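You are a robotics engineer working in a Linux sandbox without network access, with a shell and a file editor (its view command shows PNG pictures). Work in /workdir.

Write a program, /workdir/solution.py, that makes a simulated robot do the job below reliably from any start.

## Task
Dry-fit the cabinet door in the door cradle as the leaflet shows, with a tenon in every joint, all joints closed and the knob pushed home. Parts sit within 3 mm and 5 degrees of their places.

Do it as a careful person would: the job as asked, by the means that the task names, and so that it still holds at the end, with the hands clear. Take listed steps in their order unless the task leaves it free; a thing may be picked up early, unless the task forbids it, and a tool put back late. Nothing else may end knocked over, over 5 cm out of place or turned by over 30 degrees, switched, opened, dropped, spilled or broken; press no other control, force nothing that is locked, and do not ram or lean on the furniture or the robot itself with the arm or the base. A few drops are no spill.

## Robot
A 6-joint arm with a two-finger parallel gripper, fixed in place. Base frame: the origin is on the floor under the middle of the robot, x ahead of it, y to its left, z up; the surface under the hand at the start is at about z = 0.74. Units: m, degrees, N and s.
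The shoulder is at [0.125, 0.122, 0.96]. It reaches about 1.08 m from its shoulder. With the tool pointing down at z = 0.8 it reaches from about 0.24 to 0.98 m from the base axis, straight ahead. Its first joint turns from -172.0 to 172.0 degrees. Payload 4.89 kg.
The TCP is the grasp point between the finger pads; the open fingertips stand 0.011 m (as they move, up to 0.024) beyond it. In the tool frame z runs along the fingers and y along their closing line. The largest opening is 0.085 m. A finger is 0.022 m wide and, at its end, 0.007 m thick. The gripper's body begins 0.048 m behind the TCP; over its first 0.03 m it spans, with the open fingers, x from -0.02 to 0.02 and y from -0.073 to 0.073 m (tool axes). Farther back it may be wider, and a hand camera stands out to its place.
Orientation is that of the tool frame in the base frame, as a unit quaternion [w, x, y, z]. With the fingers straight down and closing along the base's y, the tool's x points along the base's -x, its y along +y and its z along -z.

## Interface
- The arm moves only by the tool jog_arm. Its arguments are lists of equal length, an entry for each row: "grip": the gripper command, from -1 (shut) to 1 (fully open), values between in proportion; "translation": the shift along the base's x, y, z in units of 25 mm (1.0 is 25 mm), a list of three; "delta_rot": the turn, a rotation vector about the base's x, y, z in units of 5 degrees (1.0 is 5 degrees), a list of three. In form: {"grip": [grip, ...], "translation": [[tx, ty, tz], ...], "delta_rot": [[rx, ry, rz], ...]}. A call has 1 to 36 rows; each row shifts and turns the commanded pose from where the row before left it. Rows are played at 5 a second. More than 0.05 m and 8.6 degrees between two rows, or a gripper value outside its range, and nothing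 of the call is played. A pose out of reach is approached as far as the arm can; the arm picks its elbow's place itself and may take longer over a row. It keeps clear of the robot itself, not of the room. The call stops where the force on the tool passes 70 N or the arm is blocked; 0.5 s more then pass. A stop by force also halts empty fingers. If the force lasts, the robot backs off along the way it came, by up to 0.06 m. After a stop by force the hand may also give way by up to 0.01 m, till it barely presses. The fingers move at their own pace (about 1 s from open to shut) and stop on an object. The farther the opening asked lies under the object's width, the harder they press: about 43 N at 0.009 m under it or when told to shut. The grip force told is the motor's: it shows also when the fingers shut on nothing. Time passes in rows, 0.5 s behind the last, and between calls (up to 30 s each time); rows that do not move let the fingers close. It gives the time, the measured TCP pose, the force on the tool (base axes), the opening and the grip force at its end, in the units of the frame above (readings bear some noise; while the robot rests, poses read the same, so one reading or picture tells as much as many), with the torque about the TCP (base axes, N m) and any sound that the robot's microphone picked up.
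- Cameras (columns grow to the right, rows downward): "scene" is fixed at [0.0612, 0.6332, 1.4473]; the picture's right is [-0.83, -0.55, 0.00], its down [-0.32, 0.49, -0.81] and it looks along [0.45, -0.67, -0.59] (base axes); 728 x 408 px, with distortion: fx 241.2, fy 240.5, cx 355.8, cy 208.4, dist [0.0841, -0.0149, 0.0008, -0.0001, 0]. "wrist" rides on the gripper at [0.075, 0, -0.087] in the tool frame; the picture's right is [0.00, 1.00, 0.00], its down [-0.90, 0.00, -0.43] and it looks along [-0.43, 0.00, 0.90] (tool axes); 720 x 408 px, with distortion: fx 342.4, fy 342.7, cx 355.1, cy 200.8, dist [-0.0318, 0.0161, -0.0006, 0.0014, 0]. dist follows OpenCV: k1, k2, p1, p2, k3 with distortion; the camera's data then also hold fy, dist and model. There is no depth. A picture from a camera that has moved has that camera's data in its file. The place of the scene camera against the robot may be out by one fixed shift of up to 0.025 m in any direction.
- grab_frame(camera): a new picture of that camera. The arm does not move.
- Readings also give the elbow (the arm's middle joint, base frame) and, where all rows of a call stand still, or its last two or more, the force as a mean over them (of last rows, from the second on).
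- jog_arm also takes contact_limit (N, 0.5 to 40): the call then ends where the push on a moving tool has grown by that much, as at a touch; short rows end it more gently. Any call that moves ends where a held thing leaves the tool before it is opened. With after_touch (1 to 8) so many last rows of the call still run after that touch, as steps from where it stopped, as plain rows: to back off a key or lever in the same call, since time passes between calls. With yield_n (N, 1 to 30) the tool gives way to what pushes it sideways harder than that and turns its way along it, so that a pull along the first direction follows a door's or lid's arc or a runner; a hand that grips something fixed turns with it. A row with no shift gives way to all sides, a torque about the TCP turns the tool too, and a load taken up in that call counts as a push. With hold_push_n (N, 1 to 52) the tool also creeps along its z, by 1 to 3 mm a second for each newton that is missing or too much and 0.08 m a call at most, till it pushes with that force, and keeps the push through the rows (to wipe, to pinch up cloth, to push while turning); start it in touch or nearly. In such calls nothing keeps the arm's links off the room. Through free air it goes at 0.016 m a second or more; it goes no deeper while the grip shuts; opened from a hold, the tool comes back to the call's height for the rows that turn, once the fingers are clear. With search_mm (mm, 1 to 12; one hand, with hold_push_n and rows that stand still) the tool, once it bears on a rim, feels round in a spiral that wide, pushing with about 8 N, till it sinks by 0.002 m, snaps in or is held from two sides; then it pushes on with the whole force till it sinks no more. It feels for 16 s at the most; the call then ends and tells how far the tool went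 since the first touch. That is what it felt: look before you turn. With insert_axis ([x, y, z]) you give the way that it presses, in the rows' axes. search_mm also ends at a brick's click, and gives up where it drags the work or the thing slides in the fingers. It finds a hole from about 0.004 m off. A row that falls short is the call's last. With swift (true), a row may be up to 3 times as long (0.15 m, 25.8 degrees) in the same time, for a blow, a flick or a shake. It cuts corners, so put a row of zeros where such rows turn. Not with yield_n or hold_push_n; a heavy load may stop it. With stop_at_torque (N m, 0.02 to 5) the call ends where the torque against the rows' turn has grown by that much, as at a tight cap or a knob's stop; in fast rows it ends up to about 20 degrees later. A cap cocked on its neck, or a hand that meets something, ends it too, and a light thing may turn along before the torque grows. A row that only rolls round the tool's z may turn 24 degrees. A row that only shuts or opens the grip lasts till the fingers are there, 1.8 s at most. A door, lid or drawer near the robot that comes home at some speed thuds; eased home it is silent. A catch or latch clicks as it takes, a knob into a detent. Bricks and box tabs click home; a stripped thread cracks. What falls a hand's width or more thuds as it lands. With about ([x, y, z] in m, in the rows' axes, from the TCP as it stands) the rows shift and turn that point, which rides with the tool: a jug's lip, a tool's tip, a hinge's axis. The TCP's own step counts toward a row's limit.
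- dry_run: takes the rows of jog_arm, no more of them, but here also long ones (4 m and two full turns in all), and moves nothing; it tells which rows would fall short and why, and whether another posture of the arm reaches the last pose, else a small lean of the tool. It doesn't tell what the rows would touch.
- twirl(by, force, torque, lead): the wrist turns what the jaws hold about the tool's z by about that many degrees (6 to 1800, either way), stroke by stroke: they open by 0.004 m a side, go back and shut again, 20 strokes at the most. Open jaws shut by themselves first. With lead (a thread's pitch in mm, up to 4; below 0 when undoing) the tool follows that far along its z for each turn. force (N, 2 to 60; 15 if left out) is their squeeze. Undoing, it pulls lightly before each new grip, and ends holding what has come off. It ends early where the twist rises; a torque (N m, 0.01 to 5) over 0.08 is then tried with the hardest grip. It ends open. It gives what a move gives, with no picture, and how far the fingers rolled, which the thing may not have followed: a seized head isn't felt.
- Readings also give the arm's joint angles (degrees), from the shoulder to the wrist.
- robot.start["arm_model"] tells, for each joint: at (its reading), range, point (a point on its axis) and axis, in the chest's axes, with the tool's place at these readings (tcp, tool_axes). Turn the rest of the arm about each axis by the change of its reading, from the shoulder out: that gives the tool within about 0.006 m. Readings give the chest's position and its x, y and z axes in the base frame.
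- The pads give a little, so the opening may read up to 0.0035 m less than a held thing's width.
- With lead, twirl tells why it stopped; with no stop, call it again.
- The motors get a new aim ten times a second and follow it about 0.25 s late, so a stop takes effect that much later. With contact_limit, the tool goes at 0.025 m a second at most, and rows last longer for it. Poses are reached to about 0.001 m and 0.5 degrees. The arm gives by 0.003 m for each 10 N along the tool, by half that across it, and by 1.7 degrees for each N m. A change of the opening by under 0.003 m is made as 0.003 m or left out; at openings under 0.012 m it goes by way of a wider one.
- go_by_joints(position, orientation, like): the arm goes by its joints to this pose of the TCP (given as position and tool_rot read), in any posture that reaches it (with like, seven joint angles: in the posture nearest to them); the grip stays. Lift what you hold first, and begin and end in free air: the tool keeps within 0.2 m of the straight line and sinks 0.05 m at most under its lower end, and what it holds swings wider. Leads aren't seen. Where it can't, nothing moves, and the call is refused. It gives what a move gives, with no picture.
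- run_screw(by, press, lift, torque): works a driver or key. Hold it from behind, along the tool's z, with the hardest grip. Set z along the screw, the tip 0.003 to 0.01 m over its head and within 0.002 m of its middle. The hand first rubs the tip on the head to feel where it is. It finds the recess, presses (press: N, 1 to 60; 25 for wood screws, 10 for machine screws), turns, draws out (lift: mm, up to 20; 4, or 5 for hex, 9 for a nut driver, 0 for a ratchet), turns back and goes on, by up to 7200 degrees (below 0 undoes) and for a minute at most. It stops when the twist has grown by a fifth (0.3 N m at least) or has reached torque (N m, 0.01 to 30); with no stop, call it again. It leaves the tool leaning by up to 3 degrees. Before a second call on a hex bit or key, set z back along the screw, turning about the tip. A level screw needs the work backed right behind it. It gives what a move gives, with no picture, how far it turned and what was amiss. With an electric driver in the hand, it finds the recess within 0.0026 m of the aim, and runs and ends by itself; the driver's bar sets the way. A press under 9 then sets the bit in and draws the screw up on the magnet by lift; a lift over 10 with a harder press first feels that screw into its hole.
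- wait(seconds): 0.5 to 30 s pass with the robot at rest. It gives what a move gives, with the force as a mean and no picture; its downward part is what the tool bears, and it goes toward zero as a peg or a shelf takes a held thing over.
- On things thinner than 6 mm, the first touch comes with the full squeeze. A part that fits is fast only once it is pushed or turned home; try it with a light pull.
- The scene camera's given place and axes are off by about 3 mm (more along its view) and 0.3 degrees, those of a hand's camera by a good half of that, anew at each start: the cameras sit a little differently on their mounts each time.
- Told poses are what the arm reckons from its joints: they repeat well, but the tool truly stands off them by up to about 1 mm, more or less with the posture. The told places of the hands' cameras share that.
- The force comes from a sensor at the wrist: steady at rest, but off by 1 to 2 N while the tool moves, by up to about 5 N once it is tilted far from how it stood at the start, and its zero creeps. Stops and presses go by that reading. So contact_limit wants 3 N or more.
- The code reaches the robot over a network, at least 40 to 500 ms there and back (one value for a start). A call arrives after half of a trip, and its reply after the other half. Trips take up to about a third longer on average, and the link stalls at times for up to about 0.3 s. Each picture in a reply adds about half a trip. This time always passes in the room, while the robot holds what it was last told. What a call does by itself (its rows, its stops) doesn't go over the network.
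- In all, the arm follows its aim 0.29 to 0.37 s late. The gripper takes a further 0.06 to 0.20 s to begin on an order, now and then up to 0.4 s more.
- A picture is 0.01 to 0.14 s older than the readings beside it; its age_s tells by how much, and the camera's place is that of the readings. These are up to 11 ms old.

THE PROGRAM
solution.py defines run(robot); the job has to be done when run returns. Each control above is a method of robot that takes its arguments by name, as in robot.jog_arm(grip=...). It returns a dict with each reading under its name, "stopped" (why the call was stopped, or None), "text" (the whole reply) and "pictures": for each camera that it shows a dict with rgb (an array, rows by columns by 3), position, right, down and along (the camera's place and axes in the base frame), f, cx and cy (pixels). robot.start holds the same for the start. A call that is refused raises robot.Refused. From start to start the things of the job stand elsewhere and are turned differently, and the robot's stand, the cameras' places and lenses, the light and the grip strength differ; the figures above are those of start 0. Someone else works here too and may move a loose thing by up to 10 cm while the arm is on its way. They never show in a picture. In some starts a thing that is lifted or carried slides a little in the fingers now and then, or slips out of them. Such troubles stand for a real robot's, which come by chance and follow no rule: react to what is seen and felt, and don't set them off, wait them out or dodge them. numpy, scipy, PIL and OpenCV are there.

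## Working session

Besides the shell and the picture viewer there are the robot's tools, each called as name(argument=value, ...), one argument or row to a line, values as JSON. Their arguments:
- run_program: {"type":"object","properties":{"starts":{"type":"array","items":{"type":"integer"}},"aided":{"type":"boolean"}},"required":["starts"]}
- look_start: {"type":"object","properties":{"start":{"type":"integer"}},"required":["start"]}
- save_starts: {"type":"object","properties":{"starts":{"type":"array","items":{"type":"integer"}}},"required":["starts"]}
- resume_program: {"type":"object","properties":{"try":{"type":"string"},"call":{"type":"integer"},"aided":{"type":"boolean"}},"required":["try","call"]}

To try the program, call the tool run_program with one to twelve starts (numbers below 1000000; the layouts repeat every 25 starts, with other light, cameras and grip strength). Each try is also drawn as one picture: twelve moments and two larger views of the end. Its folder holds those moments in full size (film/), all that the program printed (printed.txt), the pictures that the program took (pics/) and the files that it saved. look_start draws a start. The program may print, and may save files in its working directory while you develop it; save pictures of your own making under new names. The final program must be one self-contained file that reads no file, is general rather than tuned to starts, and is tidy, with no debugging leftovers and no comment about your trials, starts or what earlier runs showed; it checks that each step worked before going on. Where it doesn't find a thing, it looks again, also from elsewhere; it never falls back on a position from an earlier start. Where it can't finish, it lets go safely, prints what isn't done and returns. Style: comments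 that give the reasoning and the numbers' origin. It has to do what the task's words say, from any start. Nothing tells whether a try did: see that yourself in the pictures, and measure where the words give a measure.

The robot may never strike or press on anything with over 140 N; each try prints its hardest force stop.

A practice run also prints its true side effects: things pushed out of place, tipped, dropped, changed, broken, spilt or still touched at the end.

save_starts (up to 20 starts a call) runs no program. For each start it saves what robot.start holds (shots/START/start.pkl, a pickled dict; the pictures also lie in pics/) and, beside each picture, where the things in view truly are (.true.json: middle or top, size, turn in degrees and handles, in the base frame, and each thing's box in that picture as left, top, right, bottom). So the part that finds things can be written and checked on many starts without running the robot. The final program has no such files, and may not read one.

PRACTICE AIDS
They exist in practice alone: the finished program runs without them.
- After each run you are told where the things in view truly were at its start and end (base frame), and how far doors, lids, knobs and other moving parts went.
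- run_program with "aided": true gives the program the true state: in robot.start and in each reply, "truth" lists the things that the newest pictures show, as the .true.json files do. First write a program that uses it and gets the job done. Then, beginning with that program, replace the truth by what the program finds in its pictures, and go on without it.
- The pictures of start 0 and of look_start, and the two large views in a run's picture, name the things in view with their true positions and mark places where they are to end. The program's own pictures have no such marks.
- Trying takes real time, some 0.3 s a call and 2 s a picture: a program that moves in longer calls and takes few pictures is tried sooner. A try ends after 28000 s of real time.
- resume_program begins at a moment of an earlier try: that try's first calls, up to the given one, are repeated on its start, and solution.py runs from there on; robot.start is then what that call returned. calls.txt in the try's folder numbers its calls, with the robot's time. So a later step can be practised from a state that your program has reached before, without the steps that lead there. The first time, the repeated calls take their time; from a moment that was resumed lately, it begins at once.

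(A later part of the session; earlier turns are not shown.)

```bash
cd /workdir; cat src/e_arm.py src/f_hand.py
```

```text
# ---------------------------------------------------------------------------------------------
# The arm: its reach, its paths and the calls that move it
# ---------------------------------------------------------------------------------------------

# From robot.start["arm_model"].
SHOULDER = np.array([60.0, 0.0, 960.0])
UPPER_ARM, FOREARM, WRIST_OFFSET, WRIST_LINK, WRIST_TO_TCP = 425.0, 392.0, 134.0, 100.0, 242.0
FULL_STRETCH = UPPER_ARM + FOREARM - 3
WIDEST = 85.0


class Posture:
    """How the arm stands for a pose of the tool, with the elbow up as it is at the start."""

    def __init__(self, tool):
        pointing = tool[:3, 2]
        self.wrist = tool[:3, 3] - WRIST_TO_TCP * pointing
        x, y, _ = self.wrist - SHOULDER
        swing = np.arctan2(y, x) - np.arcsin(WRIST_OFFSET / max(np.hypot(x, y), WRIST_OFFSET))
        self.across = np.array([-np.sin(swing), np.cos(swing), 0])
        self.link = unit(np.cross(pointing, self.across))
        self.forearm_end = self.wrist - WRIST_LINK * self.link - WRIST_OFFSET * self.across
        self.stretch = norm(self.forearm_end - SHOULDER)
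        self.roll = np.degrees(np.arctan2(self.link @ tool[:3, 1], -self.link @ tool[:3, 0]))

        out = np.cross(self.across, Z)
        chord = unit(self.forearm_end - SHOULDER)
        along = min(UPPER_ARM, (self.stretch + (UPPER_ARM ** 2 - FOREARM ** 2) / self.stretch) / 2)
        self.elbow = (SHOULDER + along * chord
                      + np.sqrt(UPPER_ARM ** 2 - along ** 2) * np.cross(chord, self.across))
        forearm = self.forearm_end - self.elbow
        bend = np.degrees(np.arctan2(forearm @ out, forearm[2]) % (2 * np.pi)
                          - np.arctan2(self.link @ out, self.link[2])) + 90
        # The joints' ranges with some room to spare; near the last limit two axes fall in line.
        self.possible = (250 < self.stretch < FULL_STRETCH and abs(self.roll) < 168
                         and 0 < bend % 360 < 245 and abs(pointing @ self.across) < 0.88)
        # Near a limit there is no room left for corrections.
        self.strain = (max(0, self.stretch - 790, 310 - self.stretch) / 12 + max(0, abs(self.roll) - 156) / 2
                       + 20 * max(0, abs(pointing @ self.across) - 0.7) + 20 * (self.stretch > FULL_STRETCH - 3))

    def boxes(self):
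        """The forearm and the three wrist housings, all about 85 mm thick."""
        knuckle = self.forearm_end + WRIST_OFFSET * self.across
        pointing = np.cross(self.across, self.link)
        return np.array([rod(self.elbow, self.forearm_end, self.across, 50, 45, 40),
                         rod(self.forearm_end, knuckle, self.link, 42, 42, 55),
                         rod(knuckle, self.wrist, pointing, 48, 48, 50)])


def within_reach(tool):
    """The pose drawn in towards the base till the arm has 5 mm of its length to spare."""
    while (excess := Posture(tool).stretch + 5 - FULL_STRETCH) > 0:
        inward = unit((SHOULDER - tool[:3, 3]) * (1, 1, 0))
        tool = shift(*inward * (excess + 0.5)) @ tool
    return tool


def sweep(start, goal):
    """Poses, a row apart, from start to goal; the last joint turns straight to its new angle,
    so it stays in its range even where that is the long way round."""
    rolls = Posture(start).roll, Posture(goal).roll
    angle = max(norm(rotation_between(start, goal)), abs(rolls[1] - rolls[0]))
    rows = int(max(norm(goal[:3, 3] - start[:3, 3]) / 32, angle / 5.5)) + 1
    poses = []
    for share in np.arange(1, rows) / rows:
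        blend = start + share * (goal - start)
        pointing = unit(blend[:3, 2])
        side = unit(np.cross(pointing, (1, 0.5, 0.6)))
        pose = shift(*blend[:3, 3])
        pose[:3, :3] = np.c_[side, np.cross(pointing, side), pointing]
        pose = within_reach(pose)
        poses.append(pose @ turn(z=rolls[0] + share * (rolls[1] - rolls[0]) - Posture(pose).roll))
    return poses + [goal]


class Slipped(Failed):
    """The held part has left the fingers."""


class Arm:
    """The robot's controls, in mm and degrees."""

    def __init__(self, robot):
        self.robot = robot
        self.reading = robot.start
        self.lens = Lens(robot.start["pictures"]["wrist"])
        self.asked = WIDEST  # the opening last asked for
        self.holding = None  # the opening at which the fingers stopped on a part

    @property
    def tool(self):
        w, x, y, z = self.reading["tool_rot"]
        pose = shift(*1000 * np.array(self.reading["position"]))
        pose[:3, :3] = Rotation.from_quat([x, y, z, w]).as_matrix()
        return pose

    @property
    def opening(self):
        return 1000 * self.reading["grip_width"]

    @property
    def force(self):
        """The force on the tool (N); after still rows it is their mean."""
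        return np.array(self.reading.get("mean force", self.reading["wrist_force"]))

    def play(self, steps, **options):
        """Play rows of (shift, turn); tell whether all of them were played."""
        steps = np.array(steps, float)
        for rows in np.array_split(steps, len(steps) // 37 + 1):
            self.reading = self.robot.jog_arm(
                grip=[2 * self.asked / WIDEST - 1] * len(rows), translation=(rows[:, :3] / 25).tolist(),
                delta_rot=(rows[:, 3:] / 5).tolist(), **options)
            if self.holding is not None and self.opening < self.holding - 3.5:
                self.holding = None
                raise Slipped("the part left the fingers")
            if self.reading["stopped"] or "out of reach" in self.reading["text"]:
                return False
        return True

    def follow(self, poses, **options):
        steps = []
        for a, b in zip([self.tool, *poses], poses):
            step = np.r_[b[:3, 3] - a[:3, 3], rotation_between(a, b)]
            rows = int(max(norm(step[:3]) / 48, norm(step[3:]) / 8.3)) + 1  # a row's limits
            steps += [step / rows] * rows
        return self.play(steps, **options)

    def move_by(self, offset, pace=20.0, rest=0, **options):
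        """Shift the tool in rows of at most `pace` mm, then stand still for `rest` rows."""
        rows = int(norm(offset) / pace) + 1
        return self.play([np.r_[offset, 0, 0, 0] / rows] * rows + [np.zeros(6)] * rest, **options)

    def grip(self, opening):
        """Open or shut the fingers, and wait till they stand."""
        if opening > 0:
            self.holding = None
        self.asked = opening
        for _ in range(4):
            before = self.opening
            self.play([np.zeros(6)])
            if abs(self.opening - opening) < 2 or abs(self.opening - before) < 0.3:
                break

    def look(self):
        self.play([np.zeros(6)])  # the arm comes to rest, and the reading is as new as the picture
        picture = self.robot.grab_frame(camera="wrist")["pictures"]["wrist"]
        return View(self.lens, picture, self.tool[:3, 3], self.opening)


# ---------------------------------------------------------------------------------------------
# Handling: getting about without touching, and taking, carrying and letting go of parts
# ---------------------------------------------------------------------------------------------

OVER_LOOSE_PARTS = TABLE + 155  # a panel in the stand, the tallest of them, ends 132 mm up
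ROOMY = 25.0                    # the gap kept on the way, where there is that much room
SEEN = 0.42                     # a thing that is there agrees by 0.55 to 0.9, others by under 0.35


class Lost(Failed):
    """A part is not where it was last seen."""

    def __init__(self, part):
        super().__init__(f"the {part.shape.name} is not where it was seen")
        self.part = part


class Grasp:
    """A way to hold a part: the tool's pose in the part's frame, and the width between the pads."""

    def __init__(self, tool, width, pads, back, cost, for_fitting, play=10):
        self.tool, self.width, self.cost = tool, width, cost
        self.pads = pads                # the middle of their hold, in the tool frame
        self.back = shift(z=-back)      # the step along its axis that takes the tool clear of the part
        self.for_fitting = for_fitting  # whether the part can go into the door held like this
        self.opening = min(WIDEST, width + 2 * play)  # with which the fingers come and go
        self.start = tool               # where the tool comes to the resting part ...
        self.raised = UPRIGHT           # ... and how it moves that part before the fingers shut

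    def levering(self, top, sense):
        """This hold for a panel that lies flat, and so is wider than the fingers open: they come
        aslant over an edge that overhangs, and the lower one tips the panel up about its far edge."""
        tipped = turn(*sense * 38 * np.cross(top, Y))
        grasp = Grasp(self.tool, self.width, self.pads, 8 - self.back[2, 3], self.cost + 3, self.for_fitting, 16)
        grasp.start = about(apply(self.tool, self.pads), tipped) @ self.tool
        grasp.raised = about(-top * PANEL.half, tipped)
        return grasp

    def boxes(self):
        """The open hand, and the pads as they stand when shut, which is a little farther out."""
        return np.concatenate([hand_boxes(self.opening), finger_boxes(self.width)[[0, 5]]])


def knob_grasps():
    """By the rim of its head, leaning to the camera's side so that the peg stays in view."""
    tip = fingertip(27.6)
    return [Grasp(turned @ shift(z=12.8) @ turn(y=-pitch) @ DOWN @ shift(z=past - tip), 27.6,
                  (tip - past) * Z, past + 18, (8 - past) / 3 + (pitch < 30), pitch < 75)
            for pitch in range(20, 181, 10) for past in (8, 5) for turned in KNOB.symmetries]


@functools.cache
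def grasps(shape):
    """The ways to hold a part.  The pads lie flat on two faces and come over a third, the top;
    the tool may lean about their closing line.  `bite` is how far under the top they reach."""
    if shape is KNOB:
        return knob_grasps()
    options = []
    for closing, top in itertools.product((X, -X, Y, -Y, Z, -Z), repeat=2):
        frame = np.eye(4)
        frame[:3, :3] = np.c_[np.cross(closing, top), closing, top]
        length, width, height = 2 * abs(frame[:3, :3].T @ shape.half)
        if closing @ top or width > WIDEST - 12:
            continue
        # The whole pad is to bear where it can; a tenon stands out of its joint by only 19.5 mm.
        full = min(height - 1, 17 if shape is TENON else 36 if height < 50 else 45)
        offsets = (35, 70) if length > 200 else (length / 2 - 12,) if length > 36 else ()
        cells = np.mgrid[-10.5:11, 0:1, -35.5:0].reshape(3, -1).T + fingertip(width) * Z
        for bite, pitch in itertools.product((full, 0.7 * full, 0.45 * full), np.arange(-52.5, 53, 7.5)):
            leaning = turn(y=pitch) @ DOWN
            pad = apply(leaning, cells)
            rise = height / 2 - bite + 0.5 - pad[:, 2].min()
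            under = pad[:, 2] + rise < height / 2
            for offset in (0, *offsets, *np.negative(offsets)):
                aside = offset - pad[under, 0].mean()
                touching = under & (abs(pad[:, 0] + aside) < length / 2)
                if touching.sum() > 45:  # square mm
                    cost = abs(offset) / 25 + 300 / touching.sum() + 2 * (1 - bite / full) + 2 * (closing[1] == 0)
                    options += [Grasp(frame @ shift(aside, 0, rise) @ leaning, width, cells[touching].mean(0),
                                      bite / np.cos(np.radians(pitch)) + 6, cost + extra, closing[1] and top[2], play)
                                for play, extra in ((10, 0), (3.5, 4))]
                    if shape is PANEL and bite < full:
                        options += [options[-2].levering(top, sense) for sense in (-1, 1)]
    return options


class Hand:
    """The arm among the things: it knows where they are and what it holds."""

    def __init__(self, robot):
        self.arm = Arm(robot)
        self.things = []
        self.room = np.array([TABLE_TOP])  # and the wall, once the cradle shows where that is
        self.held = None
        self.grasp = None
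        self.in_tool = None  # the held part's pose in the tool frame
        self.source = None   # its pose where it was taken

    # ----- Getting about

    def obstacles(self, without=()):
        return np.concatenate([self.room, boxes_of(self.things, [self.held, *without])])

    def load(self):
        """The boxes that move with the tool."""
        boxes = hand_boxes(round(max(self.arm.opening, self.arm.asked)))
        return np.concatenate([boxes, self.in_tool @ self.held.shape.boxes]) if self.held else boxes

    @staticmethod
    def gap(tools, load, obstacles):
        """The least gap over these poses of the tool; -inf if the arm cannot take one of them."""
        postures = [Posture(tool) for tool in tools]
        if not all(posture.possible for posture in postures):
            return -np.inf
        boxes = [tool @ load for tool in tools] + [posture.boxes() for posture in postures]
        return clearance(np.concatenate(boxes), obstacles)

    def routes(self, start, goal, load):
        """Lists of corners from start to goal, the lowest first.  Long ways lead over the height
        of all loose parts, since one of them may have been moved since it was seen."""
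        if norm(goal[:2, 3] - start[:2, 3]) < 130 and norm(rotation_between(start, goal)) < 25:
            yield [goal]
        hang = max(end[2, 3] - corners(end @ load)[:, 2].min() for end in (start, goal))
        for height in OVER_LOOSE_PARTS + hang + np.arange(0, 240, 30):
            over = [within_reach(shift(z=max(0, height - end[2, 3])) @ end) for end in (start, goal)]
            yield [*over, goal]
            inner = [shift(*unit((SHOULDER - end[:3, 3]) * (1, 1, 0)) * 90) @ end for end in over]
            yield [over[0], *inner, over[1], goal]

    def travel(self, goal):
        """Go to a pose of the tool by the first route that is no tighter than its own two ends."""
        start, load, obstacles = self.arm.tool, self.load(), self.obstacles()
        at_start, at_goal = (max(0, self.gap([end], load, obstacles)) for end in (start, goal))
        best, best_lack = None, np.inf
        for route in self.routes(start, goal, load):
            legs = [sweep(a, b) for a, b in zip([start, *route], route)
                    if norm(a[:3, 3] - b[:3, 3]) + norm(rotation_between(a, b)) > 0.01]
            path = [start, *itertools.chain(*legs)]
            path = [between(a, b, share) for a, b in zip(path, path[1:]) for share in (0.5, 1)]
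            lack = 0
            for tool in path:
                # Away from either end the gap must open up.
                wanted = min(ROOMY, *(gap - 1 + norm(tool[:3, 3] - end[:3, 3]) / 8
                                      for gap, end in ((at_start, start), (at_goal, goal))))
                gap = self.gap([tool], load, obstacles)
                lack = max(lack, np.inf if gap < min(wanted, 3) else wanted - gap)
                if lack >= best_lack:
                    break
            if lack < best_lack:
                best, best_lack = legs, lack
            if best_lack == 0:
                break
        if best is None:
            raise Failed("there is no clear way for the arm")
        for leg in best:
            if not self.arm.follow(leg):
                raise Failed(f"the arm was stopped on its way ({self.arm.reading['stopped']})")

    def settle(self, goal, points, tolerance):
        """Correct the tool till these points (tool frame) are where the goal pose has them.

        The arm lands some 0.4 mm off, differently for every aim; so it takes part of the error
        at a time, and stops at the first landing that is good enough.
        """
        self.arm.follow([goal])
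        for attempt in range(7):
            errors = apply(goal, points) - apply(self.arm.tool, points)
            if norm(errors * (1, 1, 0.5), axis=1).max() < tolerance * (1 + attempt / 6):
                break
            twist = rotation_between(self.arm.tool, goal)
            twist *= 0.7 * (norm(twist) > 0.12)  # less than that is the reading's rounding
            lever = apply(self.arm.tool, points).mean(0) - self.arm.tool[:3, 3]
            self.arm.play([np.r_[0.7 * errors.mean(0) - np.cross(np.radians(twist), lever), twist]])

    # ----- Looking

    def look(self):
        view = self.arm.look()
        if self.held:
            self.held.pose = view.tool @ self.in_tool
            view.held, view.held_boxes = self.held, grown(self.held.boxes, 1)
        return view

    @staticmethod
    def viewpoint(spot, attitude, height, aside=0.0):
        """The tool, turned as `attitude`, with its camera `height` over a spot and as nearly above
        it as the upper, finger-free half of the picture allows."""
        lean = np.degrees(np.arctan2(attitude[2, 0], -attitude[2, 2]))
        angle = np.radians(np.clip(lean + 4, 7, 26))
        ray = attitude[:3, :3] @ (-np.sin(angle), 0, np.cos(angle))
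        tool = attitude.copy()
        tool[:3, 3] = spot + ray * height / ray[2] + attitude[:3, :3] @ (aside * Y - CAMERA[:3, 3])
        return within_reach(tool)

    def look_at(self, spots, attitude, height, asides=(-35, 35)):
        """Views of each spot from two sides, each from as low as leaves the hand in free air."""
        views = []
        for spot in spots:
            asides = asides[::-1]
            for aside in asides:
                for rise in range(0, 180, 20):
                    tool = self.viewpoint(spot, attitude, height + rise, aside)
                    if self.gap([tool], self.load(), self.obstacles()) > 14:
                        self.travel(tool)
                        views.append(self.look())
                        break
        if not views:
            raise Failed("there is no room to look")
        return views

    def look_at_part(self, part, attitude, height):
        """Views of a part's top; a stile tells where it is lengthwise only at its ends."""
        rise = min(corners(part.boxes)[:, 2].max() - part.place[2], 62)
        ends = (-135, 135) if part.shape.half[0] > 100 else (0,)
        return self.look_at([apply(part.pose, x * X) + rise * Z for x in ends], attitude, height)

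    def is_gone(self, thing, views):
        """Whether these views should show a movable thing and do not."""
        others, trial = [t for t in self.things if t is not thing], Thing(thing.shape, thing.pose)
        return (not thing.fixed and len(support(trial, views, others)[0]) > 60
                and fit(trial, views, others, resting_spread(trial, 1.5)) < SEEN - 0.1)

    # ----- Taking and letting go

    def rate(self, grasp, tool, approach, obstacles):
        """The cost of a grasp with the tool at this pose, which the part comes to or leaves by `approach`."""
        tools = [tool, tool @ grasp.back, shift(*approach) @ tool]
        gap = self.gap(tools, grasp.boxes, obstacles)
        if gap < 0.7:
            return np.inf
        return max(0, 12 - gap) / 2.5 + 4 * abs(tool[2, 1]) + max(Posture(tool).strain for tool in tools)

    def rate_taking(self, grasp, part, obstacles):
        start, raised = part.pose @ grasp.start, part.pose @ grasp.raised
        if clearance(grasp.start @ hand_boxes(grasp.opening), part.shape.boxes) < 2.5:
            return np.inf
        return self.rate(grasp, start, (raised @ grasp.tool - start)[:3, 3] + 20 * Z, obstacles)

    def plan(self, part, goals, approach, for_fitting):
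        """The cheapest (cost, grasp, goal) to take a part and to bring it to one of the goal poses."""
        def leaning(tools, poses):
            leans = np.degrees(np.arccos(np.clip(-np.array(tools)[:, :3, 2] @ np.array(poses)[:, 2, :3].T, -1, 1)))
            return np.where(leans < 68, (leans / 35) ** 2, np.inf)

        obstacles = self.obstacles([part])
        lies_flat = abs(part.pose[2, 1]) > 0.85
        options = [grasp for grasp in grasps(part.shape)
                   if (grasp.for_fitting or not for_fitting) and (lies_flat or grasp.raised is UPRIGHT)]
        least = (np.array([[grasp.cost] for grasp in options]) + leaning([grasp.start for grasp in options], [part.pose])
                 + leaning([grasp.tool for grasp in options], goals))
        best, taking = (np.inf, None, None), {}
        for i, j in zip(*np.unravel_index(least.argsort(axis=None), least.shape)):
            if least[i, j] >= best[0]:
                break
            grasp, tool = options[i], goals[j] @ options[i].tool
            if i not in taking:
                taking[i] = self.rate_taking(grasp, part, obstacles)
            if least[i, j] + taking[i] < best[0]:
                swing = abs(Posture(tool).roll - Posture(part.pose @ grasp.start).roll)
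                cost = least[i, j] + taking[i] + self.rate(grasp, tool, approach, obstacles) + swing / 200
                if cost < best[0]:
                    best = cost, grasp, goals[j]
        return best

    def take(self, part, grasp):
        """Look at the part once more from close by, take it and lift it clear."""
        arm = self.arm
        arm.grip(grasp.opening)
        views = self.look_at_part(part, part.pose @ grasp.start, 150)
        fit(part, views, self.things, resting_spread(part, 2))
        if weakest_agreement(part, views, self.things) < SEEN - 0.05:
            raise Lost(part)
        for neighbour in self.things:
            if self.is_gone(neighbour, views):
                raise Lost(neighbour)
        self.travel(within_reach(part.pose @ grasp.start @ grasp.back @ shift(z=-10)))
        views.append(self.look())
        fit(part, views, self.things, resting_spread(part, 0.4), search=False)
        if agreement(part, views[-1:], self.things) < SEEN - 0.1:
            raise Lost(part)

        tool = part.pose @ grasp.start
        self.settle(tool @ grasp.back, [grasp.pads], 0.6)
        hovering = arm.tool[:3, 3]
        reached = arm.move_by(tool[:3, 3] - hovering, pace=4, contact_limit=6)
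        reached = reached or norm(arm.tool[:3, 3] - tool[:3, 3]) < 2
        if reached and grasp.raised is not UPRIGHT:
            part.pose = part.pose @ grasp.raised
            tool = part.pose @ grasp.tool
            reached = arm.move_by(tool[:3, 3] - arm.tool[:3, 3], pace=3, contact_limit=6)
            hovering = (tool @ grasp.back)[:3, 3]
        before = arm.tool
        if reached:
            arm.grip(0)
        note("grip", arm.opening, grasp.width, before[:3, 3] - tool[:3, 3])
        if abs(arm.opening - grasp.width) > 2.5:
            arm.grip(grasp.opening)
            arm.move_by(hovering - arm.tool[:3, 3])
            raise Lost(part)
        arm.holding = arm.opening

        # The pads bring the part into their middle and square to them; they leave the rest as it was.
        error = inv(before) @ tool
        pitch = rotation_between(UPRIGHT, error)[1]
        self.in_tool = shift(error[0, 3], 0, error[2, 3]) @ turn(y=pitch) @ inv(grasp.tool)
        self.held, self.grasp, self.source = part, grasp, before @ self.in_tool
        others = self.obstacles()
        lift = next((z for z in range(22, 150, 10) if clearance(shift(z=z) @ part.boxes, others) > 1), 22)
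        arm.move_by(lift * Z, pace=8)

    def check_hold(self):
        """Measure the part in the fingers, where it may have slid and turned; tell how far it slid."""
        part, view = self.held, self.look()
        expected, pads = part.pose, apply(view.tool, self.grasp.pads)
        # Held by its ridged narrow sides, a tenon can roll between the pads.
        roll = 8 if part.shape is TENON and self.grasp.width > 20 else 0.2

        def trial(drop, shifts, pitch):
            part.pose = shift(z=-drop) @ expected
            spread = freedom(view.tool, shifts, (roll, pitch, roll), pads - part.place)
            return fit(part, [view], self.things, spread), part.pose

        score, pose = trial(0, (0.5, 0.4, 0.5), 0.3)
        slid = max((trial(drop, (1.5, 0.4, 2), 2.5) for drop in range(-4, 5 - int(self.grasp.back[2, 3]), 4)),
                   key=lambda result: result[0])
        part.pose = slid[1] if slid[0] > max(score + 0.08, SEEN) else pose
        note("hold", score, slid[0], (inv(view.tool) @ part.pose - self.in_tool)[:3, 3], rotation_between(self.in_tool, inv(view.tool) @ part.pose))
        self.in_tool = inv(view.tool) @ part.pose
        return norm(part.place - expected[:3, 3])

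    def glide(self, tool):
        """Go gently to this pose of the tool; tell whether nothing was touched on the way."""
        start = self.arm.tool
        return self.arm.follow([between(start, tool, share) for share in np.linspace(0.1, 1, 10)], contact_limit=5)

    def lower(self, tool):
        """Bring the held part down to this pose of the tool, or back up if it touches on the way."""
        height = self.arm.tool[2, 3]
        if self.glide(tool):
            return True
        self.arm.move_by((height - self.arm.tool[2, 3]) * Z, pace=8)
        return False

    def feel_down(self, steps, limit):
        """Go down step by step; tell whether the part came to bear with over `limit` N."""
        arm = self.arm
        arm.move_by(0 * Z, rest=5)
        free = arm.force
        for step in steps:
            arm.move_by(-step * Z, pace=2, rest=5)
            note("probe", arm.tool[:3, 3], arm.force - free)
            if (arm.force - free)[2] > limit:
                return True
        return False

    def put_down(self, pose):
        """Set the held part down at this pose, gently enough that it does not turn in the fingers."""
        self.travel(shift(z=40) @ pose @ inv(self.in_tool))
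        self.check_hold()
        if (self.glide(shift(z=3) @ pose @ inv(self.in_tool))
                and not self.feel_down([1.5] + [0.8] * 20, 1.5 + 2 * (self.held.shape.half.max() > 100))):
            raise Failed(f"nothing was felt under the {self.held.shape.name}")
        self.let_go()

    def drag(self, tool, path):
        """Slide a lying part along level steps under the shut fingers, which start at `tool`.
        The pads grip wood (0.7) better than the bench does (0.5); 5 N make the part's weight count little."""
        arm = self.arm
        arm.grip(0)
        self.travel(shift(z=25) @ tool)
        arm.move_by(-35 * Z, pace=2, contact_limit=3)
        arm.play([np.zeros(6)] * 8 + [np.r_[step / 4, 0, 0, 0] for step in path for _ in range(4)], hold_push_n=5)
        arm.move_by(40 * Z, pace=8)

    def drop_load(self):
        """Note that the part is out of the hand, at about the pose that it last had there."""
        part, self.held = self.held, None
        part.pose = self.arm.tool @ self.in_tool
        return part

    def let_go(self):
        part = self.drop_load()
        self.arm.grip(self.grasp.opening)
        self.arm.move_by(self.arm.tool[:3, :3] @ self.grasp.back[:3, 3], pace=8)
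        return part
```

```bash
cd /workdir; sed -n 1,360p src/g_job.py
```

```text
# ---------------------------------------------------------------------------------------------
# Taking stock of the bench
# ---------------------------------------------------------------------------------------------

BOTH_WAYS = [UPRIGHT, turn(z=180)]
# Things of like outline are searched for together; then each proves to be one of these.
STILES = [(BORED_STILE, way) for way in BOTH_WAYS] + [(PLAIN_STILE, UPRIGHT)]
RAILS = [(TWIN_RAIL, UPRIGHT)] + [(END_RAIL, way) for way in BOTH_WAYS]
STOCK = {CRADLE: 1, BLOCK: 1, STAND: 1, PLAIN_STILE: 1, BORED_STILE: 1, END_RAIL: 2, TWIN_RAIL: 1,
         TENON: 6, PANEL: 2, KNOB: 1}


def room_round(cradle):
    """The bench and its neighbours, the wall behind them, and the robot's own stand."""
    return np.array([cradle.pose @ box(-2 * END, 2 * END, FRONT, BACK + 10, -TABLE, 0),
                     cradle.pose @ box(-2 * END, 2 * END, BACK + 10, BACK + 100, 0, 900),
                     box(-250, 200, -200, 200, 0, 820)])


def overhead(spot, yaw=0.0):
    """An attitude of the tool for looking down on a spot; far out it leans so as to reach."""
    lean = np.interp(norm(spot[:2]), (750, 1000), (10, -12))
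    return turn(z=np.degrees(np.arctan2(spot[1], spot[0]))) @ turn(y=lean) @ turn(z=yaw) @ DOWN


class Bench:
    """Finds the things, and keeps the pictures in which nothing has been moved yet."""

    def __init__(self, hand):
        self.hand = hand
        self.things = hand.things
        self.views = []
        self.cradle = None

    def survey(self, offset):
        """Twelve overlapping views of the bench, from above the leaflet's top (265 mm)."""
        self.hand.arm.grip(WIDEST)
        views = []
        for row, (x, tilt) in enumerate(((520, 20), (670, 12), (820, 0))):
            for y in (-450, -210, 30, 270)[::1 - row % 2 * 2]:
                self.hand.travel(within_reach(shift(*offset) @ shift(x, y, TABLE + 350) @ turn(y=tilt) @ DOWN))
                views.append(self.hand.look())
        return views

    def look_closer(self, thing):
        """Two views of a thing from either side, with the hand over all loose parts."""
        spot = thing.place * (1, 1, 0) + Z * corners(thing.boxes)[:, 2].max()
        yaw, aside = 0, 55
        if thing.shape is BORED_STILE:  # its two long faces must show, to tell which has the bore
            yaw, aside = (heading(thing.pose) - heading(overhead(spot)) + 90) % 180 - 90, 130
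        views = self.hand.look_at([spot], overhead(spot, yaw), OVER_LOOSE_PARTS + 125 - spot[2], (-aside, aside))
        self.views += views
        return views

    def find(self, survey, variants, number=1, floors=(TABLE,)):
        """Find things of like outline; `variants` lists the (shape, turn) that they may prove to be."""
        shape = variants[0][0]
        spread = on_level(2, 1 if shape.half.max() > 100 else 4)
        ranked = []
        for floor in floors:
            for score, pose in survey.candidates(shape, resting(shape, UPRIGHT, floor), 6 + 2 * number):
                thing = Thing(shape, pose)
                if self.has_room(thing, floor):
                    fit(thing, survey.views, self.things, spread)
                    ranked.append((score + weakest_agreement(thing, survey.views, self.things), floor, thing))
        found = []
        for score, floor, thing in sorted(ranked, key=lambda entry: -entry[0])[:number + 4]:
            if len(found) == number or not self.has_room(thing, floor):
                continue
            close = self.look_closer(thing)
            views = survey.views + close
            fit(thing, views, self.things, spread)
            rivals = sorted((Thing(shape, thing.pose @ turned) for shape, turned in variants),
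                            key=lambda variant: -evidence(variant, views, self.things))
            thing = rivals[0]
            fit(thing, views, self.things, spread, search=False)
            note("find", thing.shape.name, thing.place, weakest_agreement(thing, views, self.things), agreement(thing, close, self.things), np.array([evidence(r, views, self.things) for r in rivals]))
            if weakest_agreement(thing, views, self.things) > SEEN:
                found.append(thing)
                self.things.append(thing)
        return found

    def has_room(self, thing, floor):
        """Whether a thing could be there: clear of what is known, and with something under it."""
        known = boxes_of(self.things)
        if floor > TABLE and clearance(shift(z=-3) @ thing.boxes, known) > 0:
            return False
        return clearance(grown(thing.boxes, -3), known) > 0

    def calibrate(self):
        targets = [thing for thing in self.things if thing.shape not in (LEAFLET, TENON, PANEL, KNOB)]
        calibrate(targets, self.views, self.things)
        note("mount", (inv(CAMERA) @ self.hand.arm.lens.mount)[:3, 3], rotation_between(UPRIGHT, inv(CAMERA) @ self.hand.arm.lens.mount))

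    def find_cradle(self, survey):
        """Find the cradle.  Views of it with the hand turned either way show the camera's mount."""
        for _, pose in survey.candidates(CRADLE, shift(z=TABLE), 3):
            cradle = Thing(CRADLE, pose)
            for yaw, x in ((90, 135), (90, -135), (-90, -135), (-90, 135)):
                attitude = turn(z=yaw) @ turn(y=5) @ DOWN
                self.views += self.hand.look_at([apply(pose, (x, 0, 20))], attitude, 280, asides=(0,))
            self.hand.arm.lens.mount = CAMERA
            fit(cradle, self.views, self.things, on_level(2, 0.5))
            calibrate([cradle], self.views, self.things)
            note("cradle", cradle.place, weakest_agreement(cradle, self.views, self.things))
            if weakest_agreement(cradle, self.views, self.things) > SEEN:
                self.cradle = cradle
                self.things.append(cradle)
                return True
        return False

    def face_cradle(self):
        """Turn the cradle's model so that its -y is the side on which KNOB SIDE is printed."""
        x, y = np.meshgrid(np.arange(-36, 37, 1.0), np.arange(35, 42, 1.0))
        ink = []
        for side in (-1, 1):
            points = apply(self.cradle.pose, np.c_[x.ravel(), side * y.ravel(), 0.5 + CRADLE_FLOOR + 0 * x.ravel()])
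            contrasts = [0.0]
            for view in self.views:
                seen = view.sees(points, grown(boxes_of(self.things, [self.cradle]), 4))
                if seen.mean() > 0.4:
                    red = view.sample(view.project(points[seen])[None])[0, :, 0]
                    contrasts.append(abs(np.diff(red)).mean() / red.mean())
            ink.append(np.percentile(contrasts, 75))
        note("ink", np.array(ink) * 100)
        if ink[1] > ink[0]:
            self.cradle.pose = self.cradle.pose @ turn(z=180)

    def face_bore(self, stile):
        """Turn the bored stile's model so that its bore is on the side where a dark spot shows."""
        angles = np.radians(np.arange(0, 360, 30))
        rings = [np.c_[r * np.cos(angles), -10.3 + 0 * angles, BORE_HEIGHT + r * np.sin(angles)] for r in (2, 10)]
        views = self.look_closer(stile)
        darkness = []
        for pose in (stile.pose, stile.pose @ turn(z=180)):
            points, contrasts = apply(pose, np.vstack(rings)), []
            for view in views:
                if view.sees(points, boxes_of(self.things)).all():
                    middle, around = view.sample(view.project(points).reshape(2, -1, 2))[..., 0]
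                    contrasts.append(1 - middle.mean() / np.median(around))
            # A bore is darker by a third and a blank face not at all; a hidden side lies between.
            darkness.append(max(contrasts, default=0.12))
        note("bore", np.array(darkness))
        if darkness[1] > darkness[0]:
            stile.pose = stile.pose @ turn(z=180)

    def fill_holder(self, holder, shape, places):
        parts = [Thing(shape, holder.pose @ shift(*place)) for place in places]
        self.things += parts
        for part in parts:
            if fit(part, self.views, self.things, on_level(0.7, 0.7)) < SEEN - 0.1:
                self.things.remove(part)

    def take_stock(self, offset):
        self.views = self.survey(offset)
        survey = Survey(list(self.views))
        self.things[:] = [survey.leaflet()]
        if not self.find_cradle(survey):
            return
        self.hand.room = room_round(self.cradle)
        survey = Survey(list(self.views))
        blocks = self.find(survey, [(BLOCK, way) for way in BOTH_WAYS])
        stands = self.find(survey, [(STAND, UPRIGHT)])
        self.calibrate()
        for block, stand in zip(blocks, stands):
            self.fill_holder(block, TENON, [(x, y, 20) for x, y in SOCKETS])
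            self.fill_holder(stand, PANEL, [(0, y, 58) for y in SLOTS])
        self.find(survey, STILES, 2)
        self.find(survey, RAILS, 3)
        self.find(survey, [(KNOB, UPRIGHT)], floors=(TABLE, TABLE + CRADLE_FLOOR))
        self.calibrate()
        self.face_cradle()

    def find_everything(self):
        """Take stock; if anything is lacking, do it anew from other viewpoints."""
        for offset in ((0, 0, 0), (60, 110, 0), (-50, -110, 0)):
            self.take_stock(offset)
            shapes = [thing.shape for thing in self.things]
            lacking = [shape.name for shape, number in STOCK.items() if shapes.count(shape) < number]
            note("stock", lacking)
            if not lacking:
                return
        raise Failed(f"not found: {', '.join(lacking)}")

    def look_around(self, spot, height):
        """Views of a spot from above and from four sides; it shows clear of the picture's rim."""
        views = []
        for yaw, asides in ((0, (-0.45, 0, 0.45)), (-80 * np.sign(spot[1] + 100), (-0.45, 0.45))):
            attitude = overhead(spot, yaw)
            views += self.hand.look_at([spot - 0.1 * height * attitude[:3, 0]], attitude, height,
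                                       [height * aside for aside in asides])
        return views

    def recover(self, part):
        """Find a part that has fallen or been moved, and whatever else has moved near it.  The
        larger things come first, so that their edges are explained when the smaller are sought."""
        self.things.remove(part)
        self.hand.arm.grip(WIDEST)
        views = self.look_around(np.r_[part.place[:2], TABLE], 350)
        strays = [part] + [thing for thing in self.things if self.hand.is_gone(thing, views)]
        self.things[:] = [thing for thing in self.things if thing not in strays]
        for stray in sorted(strays, key=lambda thing: -thing.shape.half.max()):
            if stray is part or self.hand.is_gone(stray, views):
                self.track_down(stray, list(views))
            self.things.append(stray)

    def track_down(self, part, views):
        """Seek a thing near its last place, and then all over the bench."""
        spot, decoys = np.r_[part.place[:2], TABLE], []
        for scatter in (80, 130, 130, 300, 300):
            if len(decoys) in (1, 3):
                views += self.survey((0, 0, 0) if scatter < 200 else (60, 110, 0))
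            part.pose = self.hunt(part.shape, views, decoys, spot, scatter)
            note("guess", part.place, part.pose[2, :3])
            self.things.append(part)
            close = self.look_around(part.place, corners(part.boxes)[:, 2].max() - part.place[2] + 150 + part.shape.half.max() / 2)
            self.things.remove(part)
            views += close
            pose = self.hunt(part.shape, close, [], part.place, 8 + part.shape.half.max() / 8)
            part.pose = make_out(part.shape, pose, close, self.things, Relief(self.things)).pose
            note("found", part.shape.name, part.place, part.pose[2, :3], weakest_agreement(part, close, self.things))
            if weakest_agreement(part, close, self.things) > SEEN:
                part.strayed = True
                return
            decoys.append(Thing(part.shape, part.pose))
        raise Failed(f"the {part.shape.name} is lost")

    def hunt(self, shape, views, decoys, spot, scatter):
        traces = [Traces(view, self.things + decoys, self.cradle) for view in views]
        return hunt(shape, traces, Relief(self.things), spot, scatter)


# ---------------------------------------------------------------------------------------------
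# The job
# ---------------------------------------------------------------------------------------------

class Seat:
    """A part's place in the door, in the cradle's frame.

    The part goes in along `way`, by `depth` from first touch to home.  `guides` lists the
    (seat, point) where it first meets other parts; None stands for the cradle.
    """

    def __init__(self, name, shape, pose, depth, guides, way=-Z):
        self.name, self.shape, self.pose, self.depth, self.way = name, shape, pose, depth, way
        tip = apply(shift(*-depth * way) @ pose, (0, 0, -shape.half[2]))
        self.guides = [(guide, np.array([x, *tip[1:]])) for guide, x in guides]
        self.part = None


def door_seats():
    """The seats in the order of the leaflet."""
    stile_top = CRADLE_FLOOR + 45
    rail_top = stile_top + 110
    proud = 40 - MORTISE_DEPTH  # how far a tenon stands out
    sides = ("first", "middle", "last")
    bottom = Seat("plain stile", PLAIN_STILE, shift(z=stile_top - 22.5), 22, [(None, -135), (None, 135)])
    lower = [Seat(f"{side} lower tenon", TENON, shift(x, 0, stile_top + proud - 20), MORTISE_DEPTH,
                  [(bottom, x - 7), (bottom, x + 7)]) for side, x in zip(sides, MORTISES)]
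    rails = [Seat(f"{side} rail", END_RAIL if x else TWIN_RAIL,
                  shift(x, 0, stile_top + 55) @ turn(z=180 * (x > 0)), proud, [(tenon, x)])
             for side, x, tenon in zip(sides, MORTISES, lower)]
    panels = [Seat(f"{side} panel", PANEL, shift(x, 0, stile_top - GROOVE_DEPTH + 62),
                   110 + GROOVE_DEPTH, [(a, x - 45), (b, x + 45)])
              for side, x, a, b in zip(sides[::2], (-63.5, 63.5), rails, rails[1:])]
    upper = [Seat(f"{side} upper tenon", TENON, shift(x, 0, rail_top + proud - 20), MORTISE_DEPTH,
                  [(rail, x - 7), (rail, x + 7)]) for side, x, rail in zip(sides, MORTISES, rails)]
    top = Seat("bored stile", BORED_STILE, shift(z=rail_top + 22.5), proud, list(zip(upper, MORTISES)))
    knob = Seat("knob", KNOB, top.pose @ shift(0, -10 - 6.2, BORE_HEIGHT) @ turn(x=90), 13.8, [(top, 0)], Y)
    return [bottom, *lower, *rails, *panels, *upper, top, knob]


class Missed(Failed):
    """The held part did not go in; it is clear of the door again."""


class Job:
    def __init__(self, robot):
        self.hand = Hand(robot)
        self.arm = self.hand.arm
        self.things = self.hand.things
        self.bench = Bench(self.hand)
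        self.seats = door_seats()
        self.symmetry = None    # which way round the held part is to go in
        self.knob_home = False  # whether the fingers have measured it so

    @property
    def cradle(self):
        return self.bench.cradle

    def loose(self, *shapes):
        return [thing for thing in self.things if thing.shape in shapes and not thing.fixed]

    def along(self, *vector):
        """A vector in the cradle's axes, in base axes."""
        return self.cradle.pose[:3, :3] @ vector

    def entry(self, seat):
        """The part's pose at first touch, following its guides as they were last seen."""
        drawn = np.array([point for _, point in seat.guides])
        seen = [apply(inv(self.cradle.pose) @ guide.part.pose @ inv(guide.pose), point) if guide else point
                for guide, point in seat.guides]
        off, xs = seen - drawn, drawn[:, 0] - seat.pose[0, 3]
        slope = np.polyfit(xs, off[:, 1], 1)[0] if len(xs) > 1 else 0.0
        off[:, 1] -= slope * xs
        middle = (off.max(0) + off.min(0)) / 2
        return self.cradle.pose @ nudged(seat.pose, np.r_[middle - seat.depth * seat.way, 0, 0, np.degrees(slope)])

    def home(self, seat):
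        return shift(*seat.depth * self.along(*seat.way)) @ self.entry(seat)

    def occupant(self, seat, short=0.0):
        """The part, if any, that was last seen in this seat or up to `short` mm short of home.
        Its model is turned the seat's way round.  The task allows 3 mm and 5 degrees."""
        home = self.home(seat)
        for part in self.loose(seat.shape):
            off = (part.place - home[:3, 3]) @ self.cradle.pose[:3, :3]
            off += seat.way * np.clip(-off @ seat.way, 0, short)
            for way in seat.shape.symmetries:
                twist = rotation_between(home, part.pose @ way)
                if abs(off).max() < 2.2 and norm(twist) < (20 if seat.shape is KNOB else 4):
                    part.pose = part.pose @ way
                    return part
        return None

    def tool_at_entry(self, seat):
        return self.entry(seat) @ self.symmetry @ inv(self.hand.in_tool)

    def leading_end(self, seat):
        """The two corners (tool frame) with which the held part goes in."""
        x, _, z = seat.shape.half * (seat.shape is not KNOB, 1, 1)
        return apply(self.hand.in_tool @ inv(self.symmetry), [(-x, 0, -z), (x, 0, -z)])

    def parking_spots(self, part):
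        """Three places on the open table, within easy reach and near the part."""
        others = boxes_of(self.things, [part])
        ranked = []
        for x, y, _ in apply(self.cradle.pose @ BENCH, np.mgrid[-0.88:0.88:36j, -0.8:0.8:20j, 1:2].reshape(3, -1).T):
            room = clearance(np.array([box(x - 25, x + 25, y - 25, y + 25, TABLE, TABLE + 300)]), others, 110)
            ranked.append((norm(part.place[:2] - (x, y)) / 8 + max(0, abs(np.hypot(x, y) - 640) - 140) / 3 - room, x, y))
        spots = []
        for _, *spot in sorted(ranked):
            if len(spots) < 3 and all(norm(np.subtract(spot, other)) > 120 for other in spots):
                spots.append(spot)
        return spots

    def resting_places(self, part):
        """Lists of poses in which a part can be set down, the more useful lists first."""
        if part.shape is PANEL:
            stand, = self.loose(STAND)
            return [[stand.pose @ shift(0, y, 58) @ way for y in SLOTS for way in PANEL.symmetries]]
        spots = self.parking_spots(part)
        return [[shift(*spot) @ turn(z=yaw) @ resting(part.shape, attitude)
                 for spot in spots for yaw in range(0, 360, 30) for attitude in attitudes]
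                for attitudes in ATTITUDES[part.shape]]

    def restage(self, part):
        """Set a part down in the open, upright or else one turn of the hand nearer to upright;
        tell whether it could be reached."""
        hand, others = self.hand, boxes_of([thing for thing in self.things if thing.shape is not STAND], [part])
```

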